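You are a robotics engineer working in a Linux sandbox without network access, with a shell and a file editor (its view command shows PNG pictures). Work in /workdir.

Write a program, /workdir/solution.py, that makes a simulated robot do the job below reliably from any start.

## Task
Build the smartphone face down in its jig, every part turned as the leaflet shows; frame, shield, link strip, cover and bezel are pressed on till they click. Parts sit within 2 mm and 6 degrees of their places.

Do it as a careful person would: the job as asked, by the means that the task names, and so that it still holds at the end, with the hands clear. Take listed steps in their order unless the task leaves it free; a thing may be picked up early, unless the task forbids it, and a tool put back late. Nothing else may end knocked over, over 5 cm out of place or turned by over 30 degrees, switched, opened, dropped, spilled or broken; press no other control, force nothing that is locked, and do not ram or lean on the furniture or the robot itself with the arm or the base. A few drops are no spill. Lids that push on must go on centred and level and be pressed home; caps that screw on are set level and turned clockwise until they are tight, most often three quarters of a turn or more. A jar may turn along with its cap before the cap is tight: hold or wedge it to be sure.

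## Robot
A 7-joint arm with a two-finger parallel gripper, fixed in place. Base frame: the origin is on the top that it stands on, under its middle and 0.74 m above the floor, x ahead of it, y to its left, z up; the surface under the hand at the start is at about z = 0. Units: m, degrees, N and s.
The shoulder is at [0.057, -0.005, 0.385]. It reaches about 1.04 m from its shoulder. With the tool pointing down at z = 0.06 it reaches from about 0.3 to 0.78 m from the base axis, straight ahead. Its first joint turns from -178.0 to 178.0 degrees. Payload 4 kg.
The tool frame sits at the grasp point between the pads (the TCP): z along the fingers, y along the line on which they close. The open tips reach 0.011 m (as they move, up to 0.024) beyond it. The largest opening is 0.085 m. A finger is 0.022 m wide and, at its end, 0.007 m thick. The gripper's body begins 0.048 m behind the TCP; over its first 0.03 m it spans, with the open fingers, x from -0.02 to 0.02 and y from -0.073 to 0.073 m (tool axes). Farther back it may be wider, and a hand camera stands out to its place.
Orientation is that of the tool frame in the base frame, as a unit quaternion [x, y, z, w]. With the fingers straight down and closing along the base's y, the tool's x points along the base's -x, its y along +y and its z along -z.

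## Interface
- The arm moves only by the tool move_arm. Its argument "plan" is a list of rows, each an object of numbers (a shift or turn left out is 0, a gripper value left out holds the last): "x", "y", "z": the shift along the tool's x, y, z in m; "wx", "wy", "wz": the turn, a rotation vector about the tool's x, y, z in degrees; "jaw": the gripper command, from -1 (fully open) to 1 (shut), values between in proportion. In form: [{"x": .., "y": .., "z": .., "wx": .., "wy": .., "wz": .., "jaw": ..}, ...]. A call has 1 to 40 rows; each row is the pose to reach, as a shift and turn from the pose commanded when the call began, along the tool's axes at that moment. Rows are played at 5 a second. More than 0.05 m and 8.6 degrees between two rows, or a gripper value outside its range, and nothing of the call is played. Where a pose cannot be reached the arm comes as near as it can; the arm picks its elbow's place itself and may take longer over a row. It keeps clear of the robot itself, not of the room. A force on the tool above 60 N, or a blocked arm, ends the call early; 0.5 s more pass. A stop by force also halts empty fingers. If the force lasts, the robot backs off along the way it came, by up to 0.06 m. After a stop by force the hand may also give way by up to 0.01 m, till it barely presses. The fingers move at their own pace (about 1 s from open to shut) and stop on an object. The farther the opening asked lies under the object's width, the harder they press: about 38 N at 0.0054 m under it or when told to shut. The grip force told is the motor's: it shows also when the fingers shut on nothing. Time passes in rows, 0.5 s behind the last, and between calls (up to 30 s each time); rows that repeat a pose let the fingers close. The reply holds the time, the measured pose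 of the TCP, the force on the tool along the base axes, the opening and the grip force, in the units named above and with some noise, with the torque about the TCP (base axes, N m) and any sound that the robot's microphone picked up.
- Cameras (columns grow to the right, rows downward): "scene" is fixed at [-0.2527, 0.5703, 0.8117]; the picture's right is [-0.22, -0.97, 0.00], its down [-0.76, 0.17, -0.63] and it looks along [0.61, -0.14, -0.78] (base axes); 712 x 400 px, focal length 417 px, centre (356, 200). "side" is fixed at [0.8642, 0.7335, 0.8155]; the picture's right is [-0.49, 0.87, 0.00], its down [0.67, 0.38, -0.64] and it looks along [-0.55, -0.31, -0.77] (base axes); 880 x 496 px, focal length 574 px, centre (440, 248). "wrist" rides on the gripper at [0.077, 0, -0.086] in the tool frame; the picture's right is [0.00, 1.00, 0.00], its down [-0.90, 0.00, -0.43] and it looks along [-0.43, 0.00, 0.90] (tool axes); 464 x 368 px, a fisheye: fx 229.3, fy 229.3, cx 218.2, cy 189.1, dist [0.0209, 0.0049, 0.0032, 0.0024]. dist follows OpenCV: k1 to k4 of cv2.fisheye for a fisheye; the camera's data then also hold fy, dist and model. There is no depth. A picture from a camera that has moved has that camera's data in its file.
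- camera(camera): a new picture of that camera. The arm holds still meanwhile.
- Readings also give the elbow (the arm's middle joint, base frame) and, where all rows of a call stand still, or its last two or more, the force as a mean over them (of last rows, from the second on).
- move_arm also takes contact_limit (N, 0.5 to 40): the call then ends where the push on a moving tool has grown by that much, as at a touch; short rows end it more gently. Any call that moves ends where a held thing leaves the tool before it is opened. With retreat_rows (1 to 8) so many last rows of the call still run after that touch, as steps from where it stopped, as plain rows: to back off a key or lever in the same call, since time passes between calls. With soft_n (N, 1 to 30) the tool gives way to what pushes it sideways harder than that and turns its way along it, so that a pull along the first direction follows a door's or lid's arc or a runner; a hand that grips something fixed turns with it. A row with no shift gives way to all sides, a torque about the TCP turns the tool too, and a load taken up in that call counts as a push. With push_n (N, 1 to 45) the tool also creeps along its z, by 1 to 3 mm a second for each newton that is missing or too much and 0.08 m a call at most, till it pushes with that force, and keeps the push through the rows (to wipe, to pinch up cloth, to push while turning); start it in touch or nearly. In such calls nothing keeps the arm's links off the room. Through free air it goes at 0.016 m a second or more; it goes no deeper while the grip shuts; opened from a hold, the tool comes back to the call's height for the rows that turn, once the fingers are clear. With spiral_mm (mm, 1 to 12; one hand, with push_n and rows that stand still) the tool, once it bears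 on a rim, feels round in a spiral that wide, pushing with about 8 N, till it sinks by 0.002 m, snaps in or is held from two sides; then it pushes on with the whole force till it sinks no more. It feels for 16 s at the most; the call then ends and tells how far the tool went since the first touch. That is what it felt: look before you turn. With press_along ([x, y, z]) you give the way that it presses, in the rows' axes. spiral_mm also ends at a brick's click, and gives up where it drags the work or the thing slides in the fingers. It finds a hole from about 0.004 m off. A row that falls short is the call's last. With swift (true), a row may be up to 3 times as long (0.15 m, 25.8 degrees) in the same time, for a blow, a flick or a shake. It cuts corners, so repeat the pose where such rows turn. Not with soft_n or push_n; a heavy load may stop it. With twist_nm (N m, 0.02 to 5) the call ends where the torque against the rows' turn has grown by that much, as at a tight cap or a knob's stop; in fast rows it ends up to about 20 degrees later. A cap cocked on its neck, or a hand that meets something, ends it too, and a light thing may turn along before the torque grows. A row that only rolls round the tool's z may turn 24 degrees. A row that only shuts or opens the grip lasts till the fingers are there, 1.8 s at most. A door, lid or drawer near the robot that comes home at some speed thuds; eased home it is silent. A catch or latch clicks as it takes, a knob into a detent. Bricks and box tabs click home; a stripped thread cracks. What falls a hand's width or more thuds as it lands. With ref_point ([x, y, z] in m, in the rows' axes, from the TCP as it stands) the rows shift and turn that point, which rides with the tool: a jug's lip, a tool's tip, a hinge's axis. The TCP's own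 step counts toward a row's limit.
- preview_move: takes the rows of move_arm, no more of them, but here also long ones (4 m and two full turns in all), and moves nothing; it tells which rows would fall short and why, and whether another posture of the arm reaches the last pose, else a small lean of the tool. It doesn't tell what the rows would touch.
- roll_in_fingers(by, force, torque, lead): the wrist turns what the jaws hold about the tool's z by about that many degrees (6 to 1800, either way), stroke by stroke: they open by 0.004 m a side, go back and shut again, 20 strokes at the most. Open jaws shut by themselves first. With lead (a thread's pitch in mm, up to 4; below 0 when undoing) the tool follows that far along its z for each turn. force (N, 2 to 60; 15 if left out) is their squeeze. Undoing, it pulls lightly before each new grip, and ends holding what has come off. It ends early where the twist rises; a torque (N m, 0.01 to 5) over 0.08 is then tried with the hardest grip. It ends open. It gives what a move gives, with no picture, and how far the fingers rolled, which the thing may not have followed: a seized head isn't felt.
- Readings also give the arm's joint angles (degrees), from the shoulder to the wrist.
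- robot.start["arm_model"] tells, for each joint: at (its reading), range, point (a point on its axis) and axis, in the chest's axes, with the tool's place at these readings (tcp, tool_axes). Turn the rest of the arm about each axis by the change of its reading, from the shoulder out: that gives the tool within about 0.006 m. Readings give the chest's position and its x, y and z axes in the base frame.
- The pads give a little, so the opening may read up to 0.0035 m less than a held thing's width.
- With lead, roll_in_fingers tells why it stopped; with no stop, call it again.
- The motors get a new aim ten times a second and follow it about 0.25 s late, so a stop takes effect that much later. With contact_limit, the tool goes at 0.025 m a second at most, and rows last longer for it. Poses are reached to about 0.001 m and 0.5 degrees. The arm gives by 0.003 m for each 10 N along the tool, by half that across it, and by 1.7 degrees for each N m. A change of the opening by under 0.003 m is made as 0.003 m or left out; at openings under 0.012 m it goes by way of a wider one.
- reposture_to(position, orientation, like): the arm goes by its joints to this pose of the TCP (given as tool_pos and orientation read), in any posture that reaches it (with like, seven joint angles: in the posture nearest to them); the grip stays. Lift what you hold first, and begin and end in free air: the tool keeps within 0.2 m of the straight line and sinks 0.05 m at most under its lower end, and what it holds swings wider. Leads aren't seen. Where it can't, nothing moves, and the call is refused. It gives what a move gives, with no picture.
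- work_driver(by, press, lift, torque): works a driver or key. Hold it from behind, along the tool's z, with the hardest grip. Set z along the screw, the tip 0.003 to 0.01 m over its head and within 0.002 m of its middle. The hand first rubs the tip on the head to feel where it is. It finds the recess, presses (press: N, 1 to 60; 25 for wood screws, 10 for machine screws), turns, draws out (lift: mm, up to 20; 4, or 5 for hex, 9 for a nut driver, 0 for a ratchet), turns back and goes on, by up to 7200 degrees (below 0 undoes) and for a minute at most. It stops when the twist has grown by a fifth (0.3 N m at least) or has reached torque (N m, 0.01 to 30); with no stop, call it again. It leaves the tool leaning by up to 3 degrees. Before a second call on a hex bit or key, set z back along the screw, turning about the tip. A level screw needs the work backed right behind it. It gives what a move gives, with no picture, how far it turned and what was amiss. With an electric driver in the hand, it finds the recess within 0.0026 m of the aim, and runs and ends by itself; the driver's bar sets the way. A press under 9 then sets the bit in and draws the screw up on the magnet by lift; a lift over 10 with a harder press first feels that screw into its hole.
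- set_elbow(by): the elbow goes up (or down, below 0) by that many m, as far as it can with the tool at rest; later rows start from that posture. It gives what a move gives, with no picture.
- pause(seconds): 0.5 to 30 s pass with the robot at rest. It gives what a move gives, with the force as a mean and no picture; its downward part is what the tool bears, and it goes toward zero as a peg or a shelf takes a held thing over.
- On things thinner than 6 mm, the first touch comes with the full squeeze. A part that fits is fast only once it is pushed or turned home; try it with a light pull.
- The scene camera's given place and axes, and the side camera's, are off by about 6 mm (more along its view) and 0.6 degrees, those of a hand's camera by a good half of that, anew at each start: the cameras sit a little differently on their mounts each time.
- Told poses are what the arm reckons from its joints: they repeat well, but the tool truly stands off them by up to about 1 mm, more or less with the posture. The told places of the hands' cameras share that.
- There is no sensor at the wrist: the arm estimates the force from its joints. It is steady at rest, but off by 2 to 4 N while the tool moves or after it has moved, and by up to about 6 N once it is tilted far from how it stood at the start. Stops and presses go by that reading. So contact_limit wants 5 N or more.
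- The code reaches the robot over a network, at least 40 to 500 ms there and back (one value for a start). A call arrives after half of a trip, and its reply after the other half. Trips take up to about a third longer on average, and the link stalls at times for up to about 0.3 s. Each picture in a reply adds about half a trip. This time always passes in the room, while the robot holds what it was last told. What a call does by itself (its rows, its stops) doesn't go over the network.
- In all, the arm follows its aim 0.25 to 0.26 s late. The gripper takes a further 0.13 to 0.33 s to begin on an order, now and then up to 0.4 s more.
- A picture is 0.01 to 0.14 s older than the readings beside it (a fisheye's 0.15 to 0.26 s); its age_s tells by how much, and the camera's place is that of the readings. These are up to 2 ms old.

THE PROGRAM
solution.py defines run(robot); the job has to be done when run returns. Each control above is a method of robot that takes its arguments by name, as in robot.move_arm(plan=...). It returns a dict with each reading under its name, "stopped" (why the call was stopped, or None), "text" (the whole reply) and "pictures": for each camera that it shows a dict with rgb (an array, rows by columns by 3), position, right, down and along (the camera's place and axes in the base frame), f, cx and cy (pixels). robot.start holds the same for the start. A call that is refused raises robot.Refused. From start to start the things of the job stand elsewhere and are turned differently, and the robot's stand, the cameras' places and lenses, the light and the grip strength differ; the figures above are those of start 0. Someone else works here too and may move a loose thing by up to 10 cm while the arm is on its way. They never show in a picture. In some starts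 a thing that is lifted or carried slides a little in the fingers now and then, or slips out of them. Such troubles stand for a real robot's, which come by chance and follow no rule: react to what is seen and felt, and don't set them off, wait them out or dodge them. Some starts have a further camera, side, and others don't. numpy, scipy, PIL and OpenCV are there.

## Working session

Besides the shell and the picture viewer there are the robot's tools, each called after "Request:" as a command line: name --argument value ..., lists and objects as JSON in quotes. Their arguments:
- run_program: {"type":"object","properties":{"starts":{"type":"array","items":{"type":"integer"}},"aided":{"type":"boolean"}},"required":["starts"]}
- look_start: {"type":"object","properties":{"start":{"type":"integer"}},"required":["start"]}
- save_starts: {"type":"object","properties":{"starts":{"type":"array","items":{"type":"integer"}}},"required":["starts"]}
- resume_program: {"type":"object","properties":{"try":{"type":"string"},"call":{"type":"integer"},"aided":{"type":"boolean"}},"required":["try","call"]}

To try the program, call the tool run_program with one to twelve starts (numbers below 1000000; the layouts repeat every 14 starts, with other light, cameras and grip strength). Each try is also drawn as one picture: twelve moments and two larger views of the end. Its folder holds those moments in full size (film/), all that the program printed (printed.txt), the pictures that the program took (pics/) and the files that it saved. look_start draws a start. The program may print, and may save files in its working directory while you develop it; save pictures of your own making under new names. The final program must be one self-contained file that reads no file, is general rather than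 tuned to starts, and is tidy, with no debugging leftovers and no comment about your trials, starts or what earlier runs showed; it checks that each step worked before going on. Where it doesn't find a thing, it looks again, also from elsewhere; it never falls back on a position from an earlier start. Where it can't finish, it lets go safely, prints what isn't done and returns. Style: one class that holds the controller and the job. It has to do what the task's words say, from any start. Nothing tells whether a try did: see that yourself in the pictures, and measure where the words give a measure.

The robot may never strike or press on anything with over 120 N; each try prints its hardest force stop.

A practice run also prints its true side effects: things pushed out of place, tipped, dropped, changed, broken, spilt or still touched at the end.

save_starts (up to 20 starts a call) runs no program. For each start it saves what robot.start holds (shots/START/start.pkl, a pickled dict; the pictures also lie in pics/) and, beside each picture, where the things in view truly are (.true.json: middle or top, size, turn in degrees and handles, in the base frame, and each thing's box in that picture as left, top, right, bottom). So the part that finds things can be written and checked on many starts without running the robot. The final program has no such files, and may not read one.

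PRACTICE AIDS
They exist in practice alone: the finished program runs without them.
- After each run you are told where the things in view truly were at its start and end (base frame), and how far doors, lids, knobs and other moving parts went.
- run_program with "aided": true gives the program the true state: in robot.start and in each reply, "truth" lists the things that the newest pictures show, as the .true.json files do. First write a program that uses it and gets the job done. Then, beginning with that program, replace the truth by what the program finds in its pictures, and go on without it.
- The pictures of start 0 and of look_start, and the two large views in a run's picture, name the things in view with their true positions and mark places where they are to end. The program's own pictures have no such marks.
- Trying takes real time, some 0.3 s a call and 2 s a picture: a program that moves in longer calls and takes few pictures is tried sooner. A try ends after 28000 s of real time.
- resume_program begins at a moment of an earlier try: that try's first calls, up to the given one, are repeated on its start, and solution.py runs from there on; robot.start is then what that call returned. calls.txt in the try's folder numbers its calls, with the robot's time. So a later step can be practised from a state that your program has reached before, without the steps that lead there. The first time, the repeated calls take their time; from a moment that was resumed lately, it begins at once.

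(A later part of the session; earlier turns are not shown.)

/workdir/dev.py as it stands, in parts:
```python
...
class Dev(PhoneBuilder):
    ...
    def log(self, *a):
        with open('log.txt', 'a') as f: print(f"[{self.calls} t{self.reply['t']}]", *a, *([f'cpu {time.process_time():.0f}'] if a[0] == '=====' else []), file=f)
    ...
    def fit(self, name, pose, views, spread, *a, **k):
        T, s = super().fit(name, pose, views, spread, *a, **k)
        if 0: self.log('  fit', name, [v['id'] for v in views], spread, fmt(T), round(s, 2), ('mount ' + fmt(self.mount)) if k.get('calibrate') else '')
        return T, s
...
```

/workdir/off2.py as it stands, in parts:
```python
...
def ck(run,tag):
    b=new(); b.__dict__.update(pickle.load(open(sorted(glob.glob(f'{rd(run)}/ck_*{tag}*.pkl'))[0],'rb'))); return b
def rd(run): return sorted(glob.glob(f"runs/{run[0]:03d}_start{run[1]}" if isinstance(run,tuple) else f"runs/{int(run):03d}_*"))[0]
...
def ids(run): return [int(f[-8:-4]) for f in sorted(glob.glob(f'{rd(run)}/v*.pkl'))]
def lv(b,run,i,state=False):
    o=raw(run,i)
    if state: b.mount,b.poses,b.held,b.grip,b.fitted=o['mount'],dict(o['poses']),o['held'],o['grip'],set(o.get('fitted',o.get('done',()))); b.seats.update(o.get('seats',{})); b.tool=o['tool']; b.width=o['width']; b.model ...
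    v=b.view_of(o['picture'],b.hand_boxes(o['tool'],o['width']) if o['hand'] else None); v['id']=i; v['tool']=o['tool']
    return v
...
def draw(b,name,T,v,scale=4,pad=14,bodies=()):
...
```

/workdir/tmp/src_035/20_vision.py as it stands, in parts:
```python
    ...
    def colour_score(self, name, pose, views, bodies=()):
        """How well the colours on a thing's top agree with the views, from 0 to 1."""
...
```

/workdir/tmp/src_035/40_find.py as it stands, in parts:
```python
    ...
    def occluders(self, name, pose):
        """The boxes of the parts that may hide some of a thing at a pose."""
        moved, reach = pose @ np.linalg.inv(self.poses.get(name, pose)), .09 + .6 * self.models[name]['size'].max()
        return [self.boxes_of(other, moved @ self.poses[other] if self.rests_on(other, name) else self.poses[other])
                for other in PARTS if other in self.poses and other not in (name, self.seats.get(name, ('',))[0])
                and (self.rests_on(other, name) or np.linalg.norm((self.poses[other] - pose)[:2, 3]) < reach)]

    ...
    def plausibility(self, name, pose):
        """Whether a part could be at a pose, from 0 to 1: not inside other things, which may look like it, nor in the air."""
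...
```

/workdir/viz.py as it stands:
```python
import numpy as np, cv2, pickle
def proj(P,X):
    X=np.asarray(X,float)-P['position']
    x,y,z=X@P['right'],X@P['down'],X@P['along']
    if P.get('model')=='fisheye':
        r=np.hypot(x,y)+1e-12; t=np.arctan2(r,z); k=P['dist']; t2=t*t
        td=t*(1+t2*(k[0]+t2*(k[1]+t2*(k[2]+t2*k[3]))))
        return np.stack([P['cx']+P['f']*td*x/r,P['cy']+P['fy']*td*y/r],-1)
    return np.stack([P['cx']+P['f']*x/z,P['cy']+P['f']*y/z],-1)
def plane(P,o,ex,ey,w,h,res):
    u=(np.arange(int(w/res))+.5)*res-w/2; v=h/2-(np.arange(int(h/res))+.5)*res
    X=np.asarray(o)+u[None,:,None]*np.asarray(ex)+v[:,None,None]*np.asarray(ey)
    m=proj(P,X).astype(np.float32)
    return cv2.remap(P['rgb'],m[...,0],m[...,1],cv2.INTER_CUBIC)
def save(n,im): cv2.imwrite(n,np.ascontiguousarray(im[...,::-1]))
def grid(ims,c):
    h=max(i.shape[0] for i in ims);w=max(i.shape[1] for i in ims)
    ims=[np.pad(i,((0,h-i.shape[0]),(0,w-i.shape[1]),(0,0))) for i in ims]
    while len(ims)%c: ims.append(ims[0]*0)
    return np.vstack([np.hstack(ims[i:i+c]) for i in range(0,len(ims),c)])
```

```bash
cd /workdir; cat lg.sh; cat gs.py; ls runs | tail -20; for s in 17 19 21 22 24 25 28; do echo "--- $s"; cat runs/035_start$s/printed.txt | cut -c1-100 | head -30; done
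```

```text
#!/bin/bash
# lg.sh run start : short log
d=$(ls -d runs/$(printf %03d $1)_start$2); grep -v '  fit ' $d/log.txt | sed 's/np.float64//g; s/np.int64//g; s/array//g; s/  */ /g; s/, /,/g; s/stopped in row \([0-9]*\): the force on the tool changed[^[]*/row\1 /; s/ t[0-9.]*\]/]/' | grep -v '! move_arm row[0-9]* \[\]' | cut -c1-${W:-170}
"""grip statistics"""
import re,glob,sys,numpy as np
rows=[]
for d in sorted(sum((glob.glob(f'runs/{int(r):03d}_*') for r in sys.argv[1].split(',')),[])):
    cur=None
    for l in open(d+'/log.txt'):
        l=l.replace('np.float64','')
        m=re.match(r'\[(\d+) t[\d.]+\] PLAN (.*?) (\[.*?\]) (\[.*?\]) hold (\[.*?\]) (\[.*?\]) cost ([\d.]+) width ([\d.]+) bite (-?[\d.]+)',l)
        if m:
            cur=dict(run=d[5:].replace('_start',':'),call=int(m[1]),name=m[2],z=eval(m[3])[2],off=eval(m[5])[:2],pitch=eval(m[6])[1],roll=eval(m[6])[2],w=float(m[8])*1e3,bite=float(m[9])*1e3,out='ok',at=None,cl=None,F=None,W=None); rows.append(cur); continue
        if not cur: continue
        m=re.search(r'at grip (\[.*?\])',l)
        if m: cur['at']=eval(m[1])
        m=re.search(r'^\[(\d+).* closed (\[.*?\]) (\[.*?\]) ([\d.]+) ([\d.-]+)',l)
        if m: cur['cl']=eval(m[2]); cur['W']=float(m[4])*1e3; cur['F']=float(m[5]); cur['cc']=int(m[1])
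        m=re.match(r'\[(\d+).*SLIP (\w+)',l)
        if m: cur['out']='SLIP+%d %s'%(int(m[1])-cur['cc'],m[2][:4]); cur=None; continue
        if 'TROUBLE' in l: cur['out']=l.split('TROUBLE')[1].strip()[:28]; cur=None; continue
        if 'RATING' in l: cur=None
sel=eval('lambda r:'+(sys.argv[2] if len(sys.argv)>2 else 'True'))
for r in sorted(filter(sel,rows),key=lambda r:(r['name'],r['bite'])):
    print(f"{r['run']:8s}{r['call']:5d} {r['name']:14s} z{r['z']:5.1f} bite{r['bite']:4.1f} w{r['w']:4.1f} off{np.hypot(*r['off']):3.0f} p{r['pitch']:4.0f} r{r['roll']:4.0f}", r['at'] and f"at{r['at'][2]:5.2f} cl{r['cl'][2]:5.2f} dy{r['cl'][1]:5.2f} dW{r['W']-r['w']:5.1f} F{r['F']:5.1f}" if r['cl'] else '', r['out'])
print(len(rows))
034_start12
034_start2
034_start4
034_start5
035_start104
035_start15
035_start16
035_start17
035_start18
035_start19
035_start21
035_start22
035_start24
035_start25
035_start27
035_start28
036_start15
036_start18
036_start22
036_start25
--- 17
the fingers missed the link strip; trying again
the main board slipped out of the fingers; trying again
looking for the charging board
the phone is built
--- 19
the fingers missed the gold camera; trying again
the fingers missed the battery; trying again
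looking for the charging board
the phone is built
--- 21
the display slipped out of the fingers; trying again
the display slipped out of the fingers; trying again
the fingers missed the charging board; trying again
the charging board slipped out of the fingers; trying again
the fingers missed the charging board; trying again
the fingers missed the battery; trying again
looking for the charging board
the phone is built
--- 22
the charging board has shifted in the fingers; trying again
the battery has shifted in the fingers; trying again
looking for the charging board
looking for the charging board
looking for the charging board
the phone is built
--- 24
the display slipped out of the fingers; trying again
the fingers missed the display; trying again
the fingers missed the display; trying again
the fingers missed the display; trying again
the display slipped out of the fingers; trying again
the display slipped out of the fingers; trying again
the display slipped out of the fingers; trying again
the display slipped out of the fingers; trying again
the display slipped out of the fingers; trying again
the fingers missed the display; trying again
the fingers missed the display; trying again
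the display slipped out of the fingers; trying again
the display slipped out of the fingers; trying again
the display is out of reach; trying again
the display slipped out of the fingers; trying again
the display slipped out of the fingers; trying again
the frame slipped out of the fingers; trying again
the fingers missed the link strip; trying again
looking for the charging board
the phone is built
--- 25
the fingers missed the charging board; trying again
looking for the gold camera
looking for the shield
the fingers missed the shield; trying again
looking for the charging board
solution.py:1628: UserWarning: Gimbal lock detected. Setting third angle to zero since it is not pos
  views = self.locate(name)
looking for the bezel
the phone is built
--- 28
looking for the charging board
solution.py:1628: UserWarning: Gimbal lock detected. Setting third angle to zero since it is not pos
  views = self.locate(name)
the phone is built
```

```bash
cd /workdir; for s in 15 16 17 18 19 21 22 24 25 27 28; do echo "--- $s"; f=$(find runs/035_start$s -name log.txt); grep -E "(RATING|CHECK) charging" $f | cut -c1-120 | head -14; done
```

```text
--- 15
[198 t284.7] RATING charging board 0.53 [156.15, 325.25, 10.94] [-179.4, 0.0, -0.0] 
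[230 t320.1] RATING charging board 0.58 [438.75, 356.56, 25.43] [-179.8, 0.0, 0.0] 
[795 t993.1] CHECK charging board 0.27 [0.2, -0.3, -0.63] [-0.5, 2.0, 0.9]
--- 16
[283 t447.9] RATING charging board 0.56 [366.51, 88.74, 11.47] [140.5, 0.0, -0.0] 
[320 t490.3] RATING charging board 0.68 [598.48, -92.02, 26.68] [135.4, 0.0, 0.0] 
[863 t1203.5] CHECK charging board 0.26 [0.4, 0.07, 0.28] [0.7, 1.1, -0.6]
--- 17
[210 t370.7] RATING charging board 0.56 [304.76, 84.78, 10.83] [135.1, 0.0, -0.0] 
[246 t419.7] RATING charging board 0.61 [527.25, -92.35, 25.03] [135.8, 0.0, 0.0] 
[792 t1311.3] CHECK charging board 0.2 [-0.11, 0.54, -0.13] [-0.5, 2.4, 1.6]
[800 t1321.5] RATING charging board 0.16 [527.19, -92.84, 24.76] [135.7, 0.0, 0.0] 
[815 t1346.9] RATING charging board 0.28 [527.15, -92.87, 24.95] [135.5, 0.0, 0.0] 
[821 t1360.4] RATING charging board 0.05 [625.17, -143.12, 8.85] [139.4, 0.0, 0.0] [-0.0, -0.0, 4.7] [180.0, 0.0, 180.0]
[827 t1371.3] RATING charging board 0.02 [508.68, 6.09, 6.26] [132.0, 38.6, -5.3] 
[850 t1420.3] RATING charging board 0.26 [527.32, -92.91, 24.81] [136.2, 0.0, 0.0] 
[858 t1435.2] RATING charging board 0.07 [305.68, 217.09, 8.3] [134.5, 0.0, 0.0] [-0.0, -0.0, 4.7] [180.0, 0.0, 180.0]
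[865 t1448.9] RATING charging board 0.02 [625.4, -143.99, 9.95] [142.2, 24.3, 30.3] [-0.0, -0.0, 4.7] [180.0, 0.0, 180.0
[904 t1531.0] RATING charging board 0.15 [533.15, -89.63, 28.12] [-43.0, 8.7, -5.4] 
[942 t1606.8] RATING charging board 0.16 [532.85, -88.72, 27.79] [-39.5, 16.2, -2.6] 
--- 18
[194 t297.0] RATING charging board 0.54 [374.89, 85.14, 10.72] [135.1, 0.0, 0.0] 
[215 t329.4] RATING charging board 0.55 [377.25, 85.6, 10.66] [120.3, -0.0, -0.0] 
[261 t388.1] RATING charging board 0.7 [597.94, -92.79, 25.31] [135.1, -0.0, 0.0] 
[739 t1007.7] CHECK charging board 0.32 [0.03, -0.12, 0.23] [0.4, 0.6, 0.6]
--- 19
[230 t353.1] RATING charging board 0.54 [371.96, 87.1, 10.88] [137.5, -0.0, -0.0] 
[265 t391.0] RATING charging board 0.7 [597.99, -94.19, 25.18] [134.3, -0.0, 0.0] 
[793 t1063.5] CHECK charging board 0.21 [0.12, -0.17, -0.25] [0.2, 1.2, 0.9]
[801 t1070.9] RATING charging board 0.33 [597.98, -94.02, 24.55] [134.9, 0.0, -0.0] 
[816 t1093.0] RATING charging board 0.03 [719.9, -287.98, 4.72] [-22.5, 0.0, 0.0] [-0.0, -0.0, 4.7] [180.0, 0.0, 180.0]
[822 t1106.0] RATING charging board 0.36 [597.72, -94.1, 24.44] [135.5, 0.0, 0.0] 
[828 t1117.0] RATING charging board 0.02 [668.91, -150.98, 5.2] [155.5, -0.0, -0.0] [-0.0, -0.0, 4.7] [180.0, 0.0, 180.0
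[850 t1155.0] RATING charging board 0.14 [603.32, -91.34, 28.49] [-43.2, 8.3, -7.3] 
--- 21
[257 t359.8] RATING charging board 0.5 [106.02, 325.53, 11.22] [-179.6, 0.0, -0.0] 
[281 t392.8] RATING charging board 0.52 [105.51, 326.37, 11.08] [-179.2, 0.0, -0.0] 
[304 t413.6] RATING charging board 0.39 [102.8, 338.77, 6.86] [171.3, -0.5, 30.1] 
[355 t473.6] RATING charging board 0.47 [245.56, 275.53, 11.08] [-179.7, 0.0, -0.0] 
[397 t514.5] RATING charging board 0.45 [387.19, 356.45, 26.57] [-178.4, -4.0, 6.7] 
[413 t540.8] RATING charging board 0.5 [386.58, 357.26, 27.78] [177.4, -13.1, 0.1] 
[429 t564.1] RATING charging board 0.42 [386.27, 356.62, 27.73] [178.9, -16.5, 3.1] 
[449 t595.6] RATING charging board 0.5 [387.39, 357.81, 26.8] [178.3, -6.2, -2.5] 
[465 t622.8] RATING charging board 0.64 [388.48, 357.16, 25.26] [179.9, 0.0, 0.0] 
[1040 t1246.0] CHECK charging board 0.23 [0.21, -0.17, -0.29] [-0.3, 1.4, 0.3]
[1048 t1253.4] RATING charging board 0.2 [388.6, 356.87, 25.39] [179.7, 0.0, 0.0] 
[1063 t1281.9] RATING charging board 0.31 [388.53, 357.12, 25.04] [-180.0, -0.0, 0.0] 
[1069 t1293.5] RATING charging board 0.05 [526.44, 369.55, 10.51] [7.9, -8.4, -1.5] [-0.0, -0.0, 4.7] [180.0, 0.0, 180.0
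[1075 t1303.0] RATING charging board 0.03 [526.76, 393.89, 8.35] [-10.7, -0.0, -0.0] [-0.0, -0.0, 4.7] [180.0, 0.0, 180.
--- 22
[203 t310.6] RATING charging board 0.55 [303.57, 225.66, 10.89] [135.0, 0.0, -0.0] 
[240 t359.6] RATING charging board 0.55 [618.63, -79.71, 11.07] [140.2, 0.0, 0.0] 
[272 t399.4] RATING charging board 0.6 [526.41, 47.47, 25.75] [135.9, 0.0, 0.0] 
[288 t426.9] RATING charging board 0.68 [525.81, 47.82, 25.71] [134.9, -0.0, 0.0] 
[304 t452.0] RATING charging board 0.67 [526.23, 47.18, 24.87] [134.8, 0.0, 0.0] 
[793 t1097.2] CHECK charging board 0.15 [-0.01, 0.76, -0.0] [1.7, 2.8, 2.3]
[801 t1105.8] RATING charging board 0.19 [526.26, 48.16, 27.33] [132.8, -1.0, 29.4] 
[816 t1131.4] RATING charging board 0.04 [664.18, -119.61, 4.9] [49.5, 0.0, 0.0] [-0.0, -0.0, 4.7] [180.0, 0.0, 180.0]
[822 t1140.9] RATING charging board 0.03 [496.61, 166.34, 8.69] [148.7, -0.0, 0.0] [-0.0, -0.0, 4.7] [180.0, 0.0, 180.0]
[828 t1153.6] RATING charging board 0.15 [531.94, 52.29, 26.82] [-39.5, 14.6, -5.8] 
[856 t1200.8] RATING charging board 0.03 [204.14, 262.3, 5.21] [45.1, -0.0, 0.0] [-0.0, -0.0, 4.7] [180.0, 0.0, 180.0]
[894 t1270.6] RATING charging board 0.13 [532.0, 49.67, 29.86] [-43.8, 0.4, -11.4] 
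[900 t1281.4] RATING charging board 0.02 [564.9, -93.12, 21.79] [50.7, 0.0, 0.0] [-0.0, -0.0, 4.7] [180.0, 0.0, 180.0]
[907 t1293.6] RATING charging board 0.07 [305.34, 356.4, 10.08] [133.3, 17.3, 37.5] [-0.0, -0.0, 4.7] [180.0, 0.0, 180.0
--- 24
[562 t1306.8] RATING charging board 0.49 [305.92, 169.89, 11.19] [134.2, 0.0, -0.0] 
[596 t1347.6] RATING charging board 0.54 [526.24, -22.1, 25.6] [135.1, 0.0, 0.0] 
[1125 t2006.2] CHECK charging board 0.2 [0.1, -0.16, -0.47] [0.1, 2.0, -0.1]
[1133 t2014.0] RATING charging board 0.32 [526.86, -22.4, 25.45] [134.2, 0.0, -0.0] 
[1148 t2037.4] RATING charging board 0.32 [526.95, -22.46, 25.69] [135.3, 0.0, 0.0] 
[1171 t2076.3] RATING charging board 0.34 [526.89, -22.47, 25.67] [134.9, 0.0, -0.0] 
[1209 t2141.9] RATING charging board 0.34 [526.9, -22.27, 25.88] [135.0, 0.0, -0.0] 
[1217 t2158.6] RATING charging board 0.08 [323.12, 14.99, 5.69] [133.9, -0.0, -0.0] [-0.0, -0.0, 4.7] [180.0, 0.0, 180.0
--- 25
[194 t308.4] RATING charging board 0.47 [301.39, 177.23, 11.24] [131.5, 0.0, 0.0] 
[219 t359.2] RATING charging board 0.5 [301.33, 177.13, 12.05] [132.5, 0.0, 0.0] 
[251 t410.3] RATING charging board 0.58 [527.26, -23.06, 25.83] [135.5, 0.0, 0.0] 
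[800 t1176.5] CHECK charging board 0.22 [0.23, -0.15, -0.34] [0.2, 1.3, 0.8]
[808 t1184.3] RATING charging board 0.32 [527.77, -23.53, 25.25] [134.7, 0.0, 0.0] 
[823 t1204.2] RATING charging board 0.02 [652.32, -167.39, 14.52] [-28.8, 9.0, -7.0] [-0.0, -0.0, 4.7] [180.0, 0.0, 180.
[829 t1212.1] RATING charging board 0.09 [538.66, -25.11, 31.24] [-36.3, -16.8, -10.1] [-1.5, -0.0, 10.05] [0.0, 90.0, 0
[837 t1221.9] RATING charging board 0.02 [384.61, 27.33, 5.76] [41.0, 0.0, -0.0] [-0.0, -0.0, 4.7] [180.0, 0.0, 180.0]
[860 t1262.1] RATING charging board 0.28 [527.7, -23.44, 25.23] [135.2, 0.0, 0.0] 
[868 t1273.4] RATING charging board 0.1 [248.84, 96.08, 9.74] [130.4, 0.0, 0.0] [-0.0, -0.0, 4.7] [180.0, 0.0, 180.0]
--- 27
[217 t325.6] RATING charging board 0.5 [138.19, 329.26, 11.09] [-179.4, -0.0, -0.0] 
[260 t380.0] RATING charging board 0.68 [439.02, 356.61, 25.56] [-179.8, -0.0, 0.0] 
[857 t1171.7] CHECK charging board 0.31 [0.19, -0.22, -0.21] [-0.3, 0.7, 0.8]
--- 28
[208 t301.3] RATING charging board 0.56 [56.28, 374.1, 10.93] [180.0, 0.0, -0.0] 
[244 t341.2] RATING charging board 0.67 [339.85, 405.28, 24.97] [-179.7, -0.0, 0.0] 
[804 t1054.1] CHECK charging board 0.24 [0.19, -0.26, -0.43] [-0.1, 0.8, 0.3]
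[812 t1061.6] RATING charging board 0.31 [339.54, 406.14, 25.07] [-180.0, 0.0, 0.0] 
[827 t1086.5] RATING charging board 0.06 [330.47, 418.45, 32.08] [177.4, -2.1, -15.1] [-1.5, -0.0, 10.05] [0.0, 90.0, 0.
[833 t1099.4] RATING charging board 0.13 [482.83, 256.58, 7.79] [2.0, 0.0, 0.0] [-0.0, -0.0, 4.7] [180.0, 0.0, 180.0]
[839 t1108.9] RATING charging board 0.05 [432.21, 395.09, 4.56] [94.2, -0.0, 0.0] [-0.0, -0.0, 4.7] [180.0, 0.0, 180.0]
[862 t1149.8] RATING charging board 0.05 [-33.42, 467.95, 12.55] [0.9, -0.0, -0.0] [-0.0, -0.0, 4.7] [180.0, 0.0, 180.0]
[870 t1160.3] RATING charging board 0.06 [191.48, 388.97, 11.04] [-81.4, 20.0, -25.0] 
[876 t1167.7] RATING charging board 0.03 [345.3, 415.5, 30.21] [1.1, -4.4, 14.1] [-0.0, -1.5, 7.4] [0.0, 0.0, -90.0]
```

```bash
cd /workdir; cat sh.py; cat off2.py; ls runs/035_start22/ | grep -E "v0(78|79|80)"; grep -n -E "CHECK|MISFIT (link|main)" runs/035_start22/log.txt | cut -c1-150; grep -A60 -E "CHECK charging" runs/035_start22/log.txt | grep -E "RATING|MISFIT|MEND|SLIDE|PLAN" | head -30 | cut -c1-140
```

```text
"""sh.py run ids... : raw wrist pictures side by side"""
from off2 import *
run=sys.argv[1]; run=tuple(map(int,run.split(':'))) if ':' in run else int(run)
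ims=[]
for i in map(int,sys.argv[2:]):
    im=cv2.resize(raw(run,i)['picture']['rgb'],None,fx=1.4,fy=1.4,interpolation=cv2.INTER_CUBIC); cv2.putText(im,str(i),(5,25),0,.8,(255,255,0),2); ims.append(im)
save('tmp/a.png',grid(ims,min(3,len(ims))))
import pickle,glob,json,numpy as np,cv2,time,sys,os
os.chdir('/workdir')
exec(compile(''.join(open(f).read() for f in sorted(glob.glob('src/*.py'))),'src','exec'))
from viz import save,grid
from truth import truth
class R0:
    class Refused(Exception): pass
    def preview_move(s,plan): return dict(text='every row is in reach')
    def __init__(s,n=0): s.start=pickle.load(open(f'shots/{n}/start.pkl','rb'))
PhoneBuilder.log=lambda self,*a: print(*a)
def new(n=0): return PhoneBuilder(R0(n))
def ck(run,tag):
    b=new(); b.__dict__.update(pickle.load(open(sorted(glob.glob(f'{rd(run)}/ck_*{tag}*.pkl'))[0],'rb'))); return b
def rd(run): return sorted(glob.glob(f"runs/{run[0]:03d}_start{run[1]}" if isinstance(run,tuple) else f"runs/{int(run):03d}_*"))[0]
def raw(run,i): return pickle.load(open(f'{rd(run)}/v{i:04d}.pkl','rb'))
def ids(run): return [int(f[-8:-4]) for f in sorted(glob.glob(f'{rd(run)}/v*.pkl'))]
def lv(b,run,i,state=False):
    o=raw(run,i)
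    if state: b.mount,b.poses,b.held,b.grip,b.fitted=o['mount'],dict(o['poses']),o['held'],o['grip'],set(o.get('fitted',o.get('done',()))); b.seats.update(o.get('seats',{})); b.tool=o['tool']; b.width=o['width']; b.models={n:b.attitudes[n][o.get('att',{}).get(n,0)] for n in b.models}
    v=b.view_of(o['picture'],b.hand_boxes(o['tool'],o['width']) if o['hand'] else None); v['id']=i; v['tool']=o['tool']
    return v
def fmt(T): return f"{np.round(T[:3,3]*1e3,2).tolist()} {Rotation.from_matrix(T[:3,:3]).as_euler('ZYX',degrees=True).round(1).tolist()}"
def draw(b,name,T,v,scale=4,pad=14,bodies=()):
    pts,g,f,w,t=b.match_edges(name,T,v,2,bodies)
    allp=b.project(v,b.apply(T,b.models[name]['points']))[0]
    lo=np.maximum(allp.min(0)-pad,0).astype(int); hi=np.minimum(allp.max(0)+pad,v['rgb'].shape[1::-1]).astype(int)
    if (hi<=lo).any(): return np.zeros((10,10,3),np.uint8)
    if scale>20: scale=scale/(hi-lo).max()
    im=cv2.resize(v['rgb'][lo[1]:hi[1],lo[0]:hi[0]],None,fx=scale,fy=scale,interpolation=cv2.INTER_CUBIC)
    for u,ff,ww in zip(b.project(v,pts)[0],f,w):
        c=(0,255,0) if abs(ff)<.8 and ww>.1 else (255,0,255)
        cv2.circle(im,tuple(np.round(((u-lo+.5)*scale-.5)*16).astype(int)),14,c,-1,cv2.LINE_AA,4)
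    return im
v0784.pkl
v0787.pkl
v0790.pkl
v0793.pkl
v0798.pkl
v0801.pkl
v0804.pkl
v0807.pkl
179:[615 t851.1] MISFIT main board [-0.28, -0.36, -0.21] [-0.1, -1.1, 2.1] rise 0.79
212:[724 t1002.5] MISFIT link strip [0.18, 0.15, 1.35] [0.2, 1.5, -0.6] rise 1.91
217:[748 t1039.8] MISFIT link strip [0.29, 0.18, -0.83] [-0.0, -1.1, 0.5] rise -0.4
230:[787 t1090.6] MISFIT main board [0.42, 0.1, 0.38] [0.4, 0.2, -3.0] rise 1.14
232:[793 t1097.2] CHECK motor 0.66 [-0.22, 1.32, 0.45] [-0.1, 0.8, 0.1]
233:[793 t1097.2] CHECK charging board 0.15 [-0.01, 0.76, -0.0] [1.7, 2.8, 2.3]
234:[793 t1097.2] CHECK loudspeaker 0.68 [0.15, 1.16, 0.52] [0.1, 0.7, -0.0]
235:[793 t1097.2] CHECK silver camera 0.94 [0.34, 0.13, 0.29] [0.1, -0.3, -1.3]
236:[793 t1097.2] CHECK gold camera 0.61 [0.61, 0.01, -0.08] [-0.3, -1.1, -2.6]
237:[793 t1097.2] CHECK earpiece 0.97 [0.57, 0.01, 0.01] [-0.7, -0.8, -1.7]
238:[793 t1097.2] CHECK battery 0.3 [-0.32, 0.52, 0.65] [-0.2, 0.3, -0.4]
239:[793 t1097.2] CHECK main board 0.77 [0.43, 0.4, 0.67] [0.2, -0.9, -0.1]
[801 t1105.8] RATING charging board 0.19 [526.26, 48.16, 27.33] [132.8, -1.0, 29.4] 
[816 t1131.4] RATING charging board 0.04 [664.18, -119.61, 4.9] [49.5, 0.0, 0.0] [-0.0, -0.0, 4.7] [180.0, 0.0, 180.0]
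[822 t1140.9] RATING charging board 0.03 [496.61, 166.34, 8.69] [148.7, -0.0, 0.0] [-0.0, -0.0, 4.7] [180.0, 0.0, 180.0]
[828 t1153.6] RATING charging board 0.15 [531.94, 52.29, 26.82] [-39.5, 14.6, -5.8] 
[856 t1200.8] RATING charging board 0.03 [204.14, 262.3, 5.21] [45.1, -0.0, 0.0] [-0.0, -0.0, 4.7] [180.0, 0.0, 180.0]
[894 t1270.6] RATING charging board 0.13 [532.0, 49.67, 29.86] [-43.8, 0.4, -11.4] 
[900 t1281.4] RATING charging board 0.02 [564.9, -93.12, 21.79] [50.7, 0.0, 0.0] [-0.0, -0.0, 4.7] [180.0, 0.0, 180.0]
[907 t1293.6] RATING charging board 0.07 [305.34, 356.4, 10.08] [133.3, 17.3, 37.5] [-0.0, -0.0, 4.7] [180.0, 0.0, 180.0]
[945 t1358.7] RATING charging board 0.15 [532.09, 49.51, 30.78] [-43.2, 3.4, -9.2] 
[951 t1369.8] RATING charging board 0.06 [618.89, -4.61, 6.16] [49.3, -0.0, 0.0] [-0.0, -0.0, 4.7] [180.0, 0.0, 180.0]
[951 t1369.8] MISFIT charging board [-0.05, 0.43, 2.68] [-0.8, 0.7, 27.6] rise 6.22
[951 t1369.8] MEND charging board 0
[952 t1374.2] SLIDE charging board [ 0.8  1.1 -0. ] 1 [528.03, 50.0, 55.65] [133.9, 0.0, 0.0]
[967 t1395.9] RATING charging board 0.23 [527.13, 49.05, 26.48] [133.5, 4.3, -5.5] 
[982 t1419.5] RATING charging board 0.11 [492.19, 137.57, -1.84] [44.6, -0.0, 0.0] [-0.0, 1.5, 7.4] [0.0, 0.0, 90.0]
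[988 t1428.7] RATING charging board 0.03 [498.47, 157.35, 15.2] [42.3, -0.0, 0.0] [-0.0, -0.0, 4.7] [180.0, 0.0, 180.0]
[994 t1440.9] RATING charging board 0.09 [533.73, 50.08, 26.6] [-45.6, -1.9, 9.5] [-0.0, -1.5, 7.4] [0.0, 0.0, -90.0]
[1017 t1477.9] RATING charging board 0.18 [527.75, 47.94, 30.25] [138.3, 10.0, 11.4] 
[1023 t1488.9] RATING charging board 0.01 [315.55, 506.42, -2.98] [132.8, -6.2, -12.4] 
[1061 t1556.8] RATING charging board 0.09 [531.77, 53.57, 25.2] [-45.9, 17.3, 23.5] 
[1069 t1571.2] RATING charging board 0.07 [303.17, 142.6, 16.21] [135.3, 5.5, 26.8] [-0.0, -0.0, 4.7] [180.0, 0.0, 180.0]
[1083 t1590.7] RATING charging board 0.02 [300.29, 165.44, 6.3] [134.8, 0.0, -0.0] [-0.0, -0.0, 4.7] [180.0, 0.0, 180.0]
[1121 t1657.5] RATING charging board 0.15 [531.76, 51.78, 28.84] [-42.2, 11.9, -6.9] 
[1128 t1667.4] RATING charging board 0.05 [406.37, 146.08, 14.15] [42.9, -29.2, -13.7] 
[1128 t1667.4] MISFIT charging board [-0.57, -1.14, 1.25] [-0.9, 4.0, -4.0] rise 2.46
[1128 t1667.4] MEND charging board 1
[1129 t1671.6] SLIDE charging board [-4.3 -1.4 -0. ] 1 [525.45, 47.89, 56.5] [-135.7, -10.0, 0.0]
[1144 t1698.2] RATING charging board 0.22 [525.38, 47.99, 24.74] [135.7, 0.0, -0.0] 
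[1159 t1720.0] RATING charging board 0.03 [665.89, -116.58, 7.12] [50.0, 0.0, 0.0] [-0.0, -0.0, 4.7] [180.0, 0.0, 180.0]
[1171 t1739.2] RATING charging board 0.21 [525.37, 47.95, 25.2] [134.9, 0.0, 0.0] 
```

```bash
cd /workdir; cat > t11.py <<'E'
from off2 import *
ims=[]
for st,ii in ((22,(790,793,798,801)),(17,None),(28,None),(25,None)):
    if ii is None:
        l=[x for x in open(rd((35,st))+'/log.txt') if 'CHECK charging' in x][0]; c=int(l[1:].split()[0]); I=ids((35,st)); k=I.index(c); ii=I[k-1:k+3]
    b=ck((35,st),'cover')
    for i in ii:
        v=lv(b,(35,st),i,True); n='charging board'; T=b.poses[n]; oc=b.occluders(n,T)
        P,s=b.fit(n,T,[v],(2,2,1,3,3,5),(4,3,2,2),oc)
        print(st,i,round(s,2),round(b.colour_score(n,P,[v],oc),2),round(b.plausibility(n,P),2),len(oc))
        ims.append(draw(b,n,P,v,scale=330,pad=25,bodies=oc))
save('tmp/a.png',grid(ims,4))
E
python3 t11.py
```

```text
22 790 0.62 0.49 0.42 7
22 793 0.69 0.44 0.45 7
22 798 0.69 0.66 0.38 7
22 801 0.92 0.66 0.28 7
17 789 0.74 0.43 0.45 7
17 792 0.88 0.76 0.45 7
17 797 0.8 0.54 0.28 7
17 800 0.93 0.65 0.28 7
28 801 0.51 0.28 1.0 7
28 804 0.34 0.19 1.0 7
28 809 0.91 0.77 0.45 7
28 812 0.89 0.71 0.45 7
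25 797 0.57 0.29 1.0 7
25 800 0.43 0.18 0.8 7
25 805 0.81 0.83 0.45 7
25 808 0.95 0.71 0.45 7
```

View /workdir/tmp/a.png

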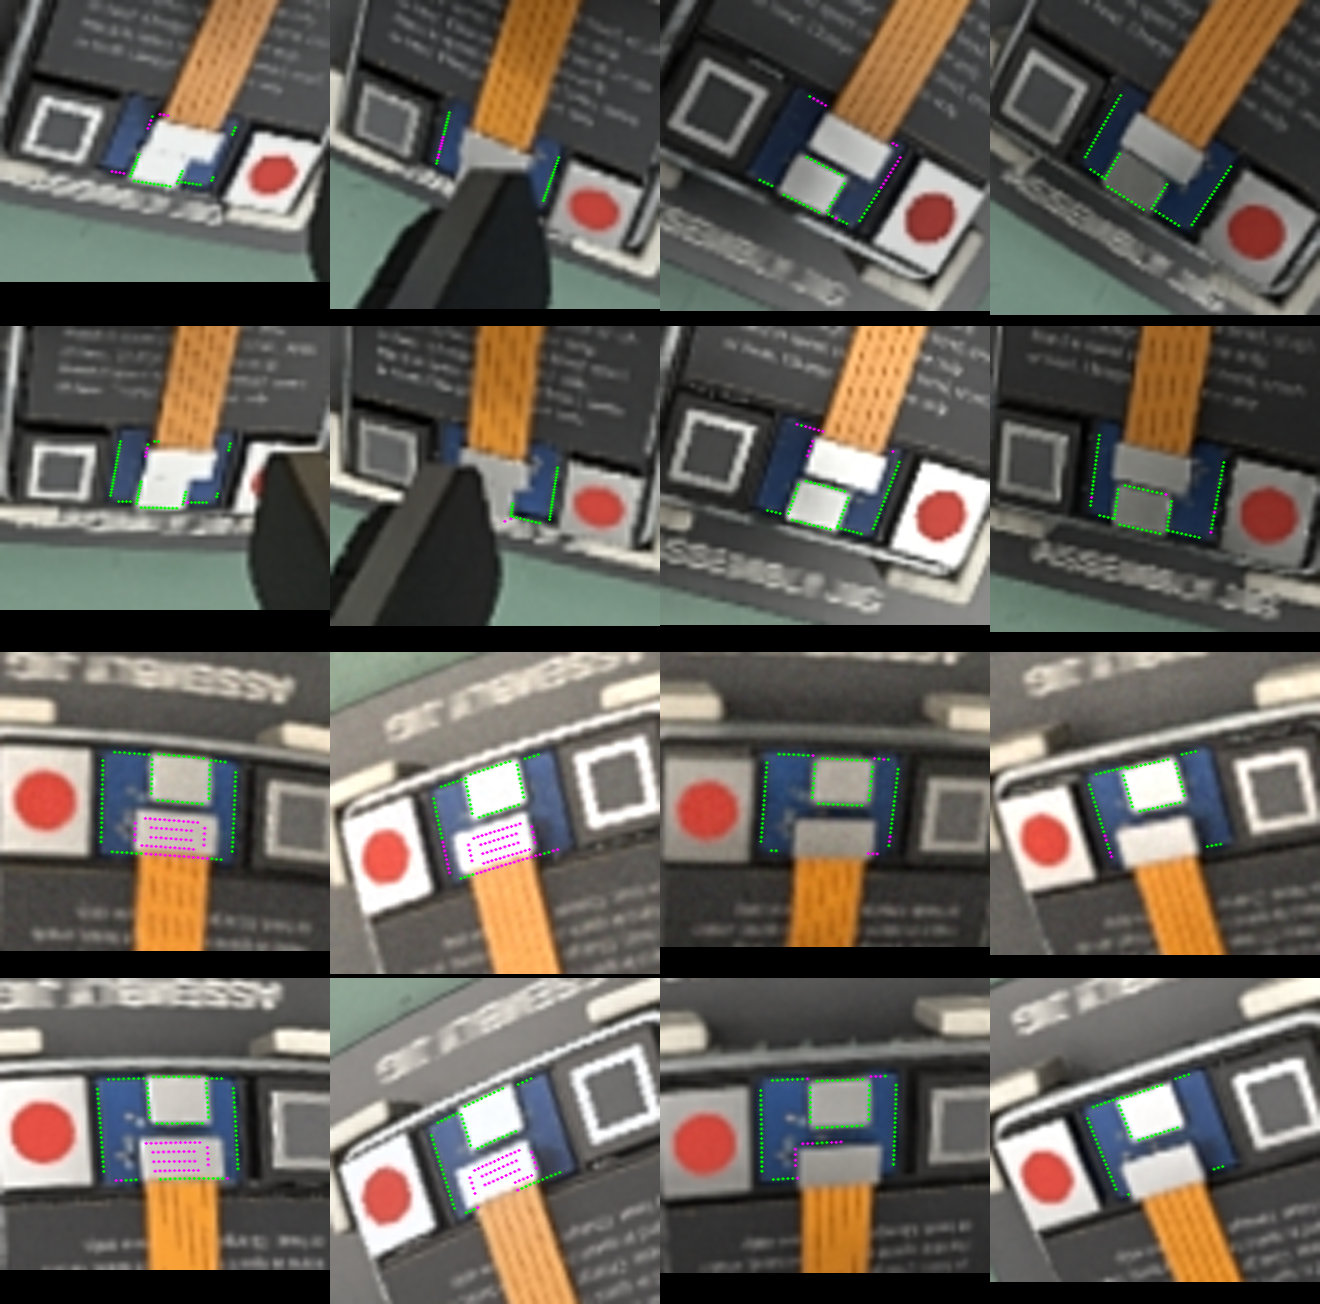

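```bash
cd /workdir; W=150 ./lg.sh 35 22 | grep -v refused | grep -B12 -A3 "shifted" | cut -c1-150; echo ------17; W=150 ./lg.sh 35 17 | grep -v refused | grep -B7 -A12 "missed the link" ; echo -----24;  W=150 ./lg.sh 35 24 | grep -v refused | grep -B6 -A8 "missed the link"
```

```text
[183] down [-0.42,-0.2,1.93] [0.1,0.2,0.1] [-0.55 -0.31 4.85]
[193] RATING motor 0.73 [512.89,60.56,25.1] [135.5,0.0,-0.0] 
[193] MISFIT motor [-0.52,0.26,-0.46] [0.8,1.8,0.0] rise -0.25
[193] ===== charging board cpu 29
[203] RATING charging board 0.55 [303.57,225.66,10.89] [135.0,0.0,-0.0] 
[207] carry charging board 2.3 hardness 0 shove None
[207] PLAN charging board [303.58,225.66,10.86] [135.0,0.0,-0.0] hold [0.0,0.0,25.37] [180.0,0.0,0.0] cost 2.2697 width 0.0148 bite 0.0012
[212] last look [-0.01,-0.2,0.0] [0.1,-0.0,-0.0] 0.6660404491310186
[214] at grip [-0.26,0.13,-0.17] [0.2,-0.1,0.1]
[215] closed [-0.19,0.2,-0.17] [0.2,-0.1,0.1] 0.0151 11.1 [-0.56 -0.25 1.94]
[220] grip [-0.43,0.22,0.03] [0.0,-0.2,-0.0] 0.72 1
[223] grip [-0.21,0.65,0.01] [-0.0,-1.2,-0.0] 0.74 1
[223] TROUBLE the charging board has shifted in the fingers
[227] grip [0.54,-0.55,-0.0] [0.2,-2.5,-0.0] 0.74 1
[230] set down charging board [618.82,-79.52,11.55] [140.2,-0.2,-0.1] 36.8
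[240] RATING charging board 0.55 [618.63,-79.71,11.07] [140.2,0.0,0.0] 
--
[480] above rim 2.5 drop 0.7 [0.02,0.42,3.73] [0.1,0.1,0.0]
[484] down [-0.05,-0.08,1.33] [0.1,0.1,0.0] [-0.38 0.83 4.65]
[494] RATING earpiece 1.0 [465.19,-37.6,25.06] [134.1,0.0,-0.0] 
[494] MISFIT earpiece [-0.21,-0.11,-0.69] [-0.8,1.1,-0.3] rise -0.45
[494] ===== battery cpu 44
[502] RATING battery 0.8 [511.9,-135.85,5.7] [43.7,-14.7,-0.1] 
[502] carry battery 3.5 hardness 0 shove None
[502] PLAN battery [511.98,-135.73,6.33] [43.7,-14.7,-0.1] hold [-2.88,0.0,23.13] [180.0,10.0,0.0] cost 3.5233 width 0.0547 bite 0.0012
[507] last look [-0.23,0.2,-0.0] [0.1,-0.0,0.0] 0.9037398460066636
[509] at grip [-0.08,-0.4,-0.14] [-0.1,-0.1,-0.0]
[510] closed [-0.11,-0.33,-0.26] [-0.1,-0.1,-0.0] 0.0551 10.4 [-0.72 0.08 1.6 ]
[515] grip [1.17,0.75,-0.03] [0.2,0.7,0.5] 0.82 1
[515] TROUBLE the battery has shifted in the fingers
[519] grip [-0.74,-0.01,-0.13] [-0.2,-2.1,0.3] 0.82 1
[522] ! move_arm row8 ["stopped in row 8: the force on the tool changed by as much as was asked; the commanded pose now lies on the row's line,as far 
[522] set down battery [367.95,93.75,11.68] [135.2,0.1,0.1] 37.5
------17
[662] RATING link strip 0.67 [524.72,-99.12,35.86] [136.5,0.0,0.0] 
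[662] MISFIT link strip [0.74,-1.01,2.96] [1.1,1.7,-2.5] rise 4.73
[662] MEND link strip 0
[662] PLAN link strip [524.76,-98.36,38.13] [137.1,1.7,-2.5] hold [0.0,0.0,21.6] [90.0,0.0,0.0] cost 0.1351 width 0.0100 bite 0.0019
[666] last look [-0.6,-0.67,0.0] [-0.6,-0.0,0.0] 0.928284175749903
[668] at grip [-0.36,0.0,-0.27] [0.2,-0.2,0.1]
[671] closed [-0.44,0.07,-0.27] [0.2,-0.0,0.1] 0.0055 0.0 [-0.78 -0.16 0.5 ]
[672] TROUBLE the fingers missed the link strip
[680] RATING link strip 0.57 [532.25,-107.4,35.98] [128.4,0.0,0.0] 
[680] carry link strip 0.5 hardness 0 shove None
[680] PLAN link strip [532.53,-107.39,37.64] [128.2,-0.0,-0.0] hold [0.0,0.0,21.6] [-90.0,0.0,0.0] cost 0.4538 width 0.0100 bite 0.0019
[684] last look [0.26,0.85,-0.0] [0.2,-0.0,0.0] 0.9334499815874515
[687] at grip [-0.01,-0.62,-0.06] [-0.1,0.0,0.0]
[688] closed [-0.08,-0.69,-0.06] [-0.1,-0.1,0.0] 0.0101 15.9 [-1.09 0.28 0.34]
[693] grip [0.44,-0.58,0.01] [-0.3,0.0,-0.0] 0.68 1
[696] grip [-0.07,0.02,0.01] [0.1,0.0,-0.3] 0.71 1
[697] above rim 2.4 drop 0.0 [0.02,-0.12,3.87] [-0.1,0.0,-0.2]
[699] down [0.32,-0.1,1.37] [-0.1,-0.3,0.1] [-0.32 -0.41 1.81]
[709] RATING link strip 0.68 [531.77,-107.13,35.29] [126.7,0.0,0.0] 
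[709] MISFIT link strip [-0.13,0.51,0.95] [-0.0,1.6,0.4] rise 1.39
-----24
[981] RATING link strip 0.76 [282.08,235.41,11.26] [133.9,0.0,0.0] 
[1005] carry link strip 5.8 hardness 0 shove None
[1005] PLAN link strip [282.06,235.39,11.36] [133.9,0.0,0.0] hold [2.36,26.62,22.51] [-91.1,9.9,-6.1] cost 5.8164 width 0.0100 bite 0.0019
[1010] last look [0.39,0.22,0.0] [-0.0,0.0,-0.0] 0.9897079323556867
[1012] at grip [0.07,0.19,0.38] [-0.2,-0.1,0.2]
[1013] closed [0.07,0.19,0.38] [-0.2,-0.1,0.2] 0.0122 20.6 [-1.47 1.47 1.73]
[1014] TROUBLE the fingers missed the link strip
[1024] RATING link strip 0.74 [281.36,235.67,11.06] [-47.1,0.0,-0.0] 
[1026] carry link strip 0.9 hardness 0 shove None
[1026] PLAN link strip [281.4,235.71,11.36] [132.9,-0.0,-0.0] hold [-0.0,-18.78,21.6] [90.0,0.0,0.0] cost 0.8984 width 0.0100 bite 0.0019
[1031] last look [-0.09,-0.11,0.0] [-0.0,0.0,0.0] 0.9748369887884409
[1033] at grip [-0.06,0.23,0.26] [-0.0,-0.1,0.1]
[1034] closed [0.02,0.58,0.16] [-0.0,-0.0,0.3] 0.0099 20.7 [-0.77 0.1 1.19]
[1039] grip [0.82,0.12,0.01] [0.2,-0.0,0.1] 0.72 1
[1042] grip [-0.01,0.36,0.02] [0.1,-0.0,0.5] 0.68 1
```

```bash
cd /workdir; W=150 ./lg.sh 35 25 | grep -v refused | sed -n '/===== gold/,/===== earpiece/p;/===== shield/,/===== link/p;/===== bezel/,$p' | grep -v -E "hollow|down|grip" | cut -c1-140; python3 gs.py 35 "r['name']=='link strip'"
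```

```text
[342] ===== gold camera cpu 42
[350] RATING gold camera 0.16 [591.33,-117.65,19.89] [116.4,-24.2,8.5] 
[365] RATING gold camera 0.14 [585.09,-123.25,11.83] [35.1,0.0,0.0] [-0.0,-0.0,7.0] [180.0,0.0,180.0]
[377] RATING gold camera 0.18 [590.08,-115.95,20.1] [117.5,-22.2,6.3] 
[383] RATING gold camera 0.14 [589.69,-113.49,23.42] [115.1,-24.6,8.5] 
[407] RATING gold camera 0.66 [414.81,140.14,10.13] [130.6,-0.0,0.0] 
[407] carry gold camera 2.3 hardness 0 shove None
[407] PLAN gold camera [414.61,140.49,11.36] [130.7,-0.0,0.0] hold [-4.5,0.0,25.77] [180.0,0.0,0.0] cost 2.2659 width 0.0146 bite 0.0014
[412] last look [0.46,0.26,-0.0] [0.4,0.0,-0.0] 0.8242127829630274
[415] closed [-0.21,0.12,-0.17] [0.1,-0.0,0.1] 0.0143 10.2 [ 1.98 0.16 -0.09]
[424] above rim 2.5 drop 0.9 [0.18,0.22,3.71] [-0.1,0.3,-0.0]
[429] ! move_arm row6 ["stopped in row 6: the force on the tool changed by as much as was asked; the commanded pose now lies on the row's li
[442] RATING gold camera 0.55 [454.0,-95.22,26.12] [136.4,4.3,-5.1] 
[442] MISFIT gold camera [-0.76,-0.48,-0.63] [2.7,5.3,-3.3] rise 0.37
[442] ===== earpiece cpu 66
[579] ===== shield cpu 74
[589] RATING shield 0.01 [355.46,162.46,4.27] [112.4,-0.0,0.0] 
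[604] RATING shield 0.78 [353.97,198.19,5.47] [9.4,0.0,0.0] 
[606] carry shield 4.3 hardness 0 shove None
[606] PLAN shield [354.16,197.9,4.36] [-170.4,-0.0,-0.0] hold [0.0,0.0,24.18] [90.0,0.0,0.0] cost 4.3242 width 0.0185 bite 0.0005
[611] last look [-0.02,0.16,0.0] [-1.5,0.0,0.0] 0.8993689868712371
[613] ! move_arm row7 ["stopped in row 7: the force on the tool changed by as much as was asked; the commanded pose now lies on the row's li
[616] closed [0.54,0.18,-2.46] [-0.2,0.2,-0.1] 0.0151 0.3 [ 0.44 -0.66 -1.09]
[617] TROUBLE the fingers missed the shield
[626] RATING shield 0.96 [355.0,198.5,3.56] [-172.3,0.0,0.0] 
[644] carry shield 13.5 hardness 13.5 shove 14.6
[644] PLAN shield [355.0,198.5,3.56] [-172.3,0.0,0.0] hold [-0.0,-13.45,23.02] [-90.0,60.0,-0.0] cost 13.5258 width 0.0185 bite 0.0002
[651] last look [0.0,0.54,-0.0] [1.0,-0.0,0.0] 0.9992398526062812
[654] closed [-0.1,0.0,-0.22] [0.2,-0.1,-0.1] 0.0185 6.9 [ 0.11 -1.24 0.35]
[663] above rim 0.9 drop 0.0 [0.04,-0.01,2.25] [-0.2,0.1,-0.0]
[674] RATING shield 0.92 [504.1,-69.02,36.31] [133.7,0.0,0.0] 
[674] MISFIT shield [-0.16,-0.05,1.14] [-2.1,0.5,3.7] rise 1.86
[678] ! move_arm row39 ['heard: snap',"stopped in row 39: the force on the tool changed by as much as was asked; the commanded pose now lies
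[678] pressed shield [-1.79,-2.95,1.56] [-0.1,-0.4,0.2] [-0.3 -0.4 3.3]
[687] RATING shield 0.96 [507.19,-70.04,35.59] [134.6,0.0,-0.0] 
[687] MISFIT shield [0.0,0.47,0.01] [-1.4,0.5,-0.4] rise 0.16
[687] ===== link strip cpu 1249
[921] ===== bezel cpu 1282
[931] RATING bezel 0.01 [368.36,48.94,9.46] [131.2,0.0,0.0] 
[947] RATING bezel 0.79 [351.34,170.79,4.19] [105.1,0.0,-0.0] 
[951] carry bezel 0.2 hardness 0 shove None
[951] PLAN bezel [351.38,170.8,4.36] [105.1,0.0,-0.0] hold [0.0,0.0,23.5] [90.0,0.0,0.0] cost 0.2398 width 0.0301 bite 0.0019
[956] last look [-0.2,-0.19,0.0] [-0.0,-0.0,0.0] 0.9288249195613594
[960] closed [0.03,-0.15,0.16] [0.0,-0.3,0.0] 0.0304 12.6 [ 0.39 -1.56 -0.4 ]
[969] above rim 1.6 drop 0.0 [-0.07,-0.09,3.21] [0.2,0.1,0.1]
[983] RATING bezel 0.53 [446.26,-91.31,36.45] [135.5,-0.3,12.0] 
[983] MISFIT bezel [-0.08,0.97,1.89] [0.5,0.3,6.4] rise 2.77
[987] ! move_arm row31 ['heard: snap',"stopped in row 31: the force on the tool changed by as much as was asked; the commanded pose now lies
[987] pressed bezel [0.43,-0.46,1.18] [-0.2,0.0,-0.0] [ 0.7 -1.1 3.3]
[996] RATING bezel 0.62 [447.82,-90.01,35.39] [135.2,0.0,0.0] 
[996] MISFIT bezel [-0.12,0.3,0.6] [0.4,0.7,3.7] rise 1.22
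[996] TROUBLE None
035:15    695 link strip     z 10.9 bite 1.9 w10.0 off  0 p   0 r   0 at 0.06 cl 0.06 dy-0.19 dW  0.0 F 14.0 ok
035:16    704 link strip     z 11.5 bite 1.9 w10.0 off  0 p   0 r   0 at-0.14 cl-0.14 dy-0.00 dW  0.1 F 18.5 ok
035:16    733 link strip     z 32.1 bite 1.9 w10.0 off 11 p  10 r   0 at 0.18 cl 0.08 dy-0.38 dW  0.1 F 19.9 ok
035:16    762 link strip     z 32.2 bite 1.9 w10.0 off 11 p  10 r   0 at 0.17 cl 0.17 dy 0.09 dW  0.1 F 19.8 ok
035:17    630 link strip     z 10.9 bite 1.9 w10.0 off  0 p   0 r   0 at-0.04 cl-0.04 dy 0.04 dW  0.1 F 15.0 ok
035:17    662 link strip     z 38.1 bite 1.9 w10.0 off  0 p   0 r   0 at-0.27 cl-0.27 dy 0.07 dW -4.5 F  0.0 the fingers missed the link 
035:17    680 link strip     z 37.6 bite 1.9 w10.0 off  0 p   0 r   0 at-0.06 cl-0.06 dy-0.69 dW  0.1 F 15.9 ok
035:18    637 link strip     z 11.0 bite 1.9 w10.0 off  0 p   0 r   0 at-0.43 cl-0.53 dy 0.16 dW  0.0 F 20.3 ok
035:19    689 link strip     z 10.5 bite 1.9 w10.0 off  0 p   0 r   0 at-0.13 cl-0.13 dy 0.17 dW  0.0 F 22.1 ok
035:21    940 link strip     z 10.9 bite 1.9 w10.0 off  0 p   0 r   0 at-0.44 cl-0.44 dy 0.05 dW  0.0 F 19.7 ok
035:22    692 link strip     z 10.9 bite 1.9 w10.0 off  0 p   0 r   0 at-0.13 cl-0.23 dy 0.17 dW  0.1 F 17.8 ok
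035:24   1005 link strip     z 11.4 bite 1.9 w10.0 off 27 p  10 r  -6 at 0.38 cl 0.38 dy 0.19 dW  2.2 F 20.6 the fingers missed the link 
035:24   1026 link strip     z 11.4 bite 1.9 w10.0 off 19 p   0 r   0 at 0.26 cl 0.16 dy 0.58 dW -0.1 F 20.7 ok
035:25    699 link strip     z 11.4 bite 1.9 w10.0 off  0 p   0 r   0 at-0.24 cl-0.24 dy 0.02 dW -0.1 F 21.2 ok
035:27    752 link strip     z 11.2 bite 1.9 w10.0 off  0 p   0 r   0 at 0.26 cl 0.46 dy 0.33 dW  0.1 F 19.6 ok
035:28    703 link strip     z 10.7 bite 1.9 w10.0 off  0 p   0 r   0 at-0.04 cl-0.04 dy 0.07 dW  0.1 F 10.0 ok
223
```

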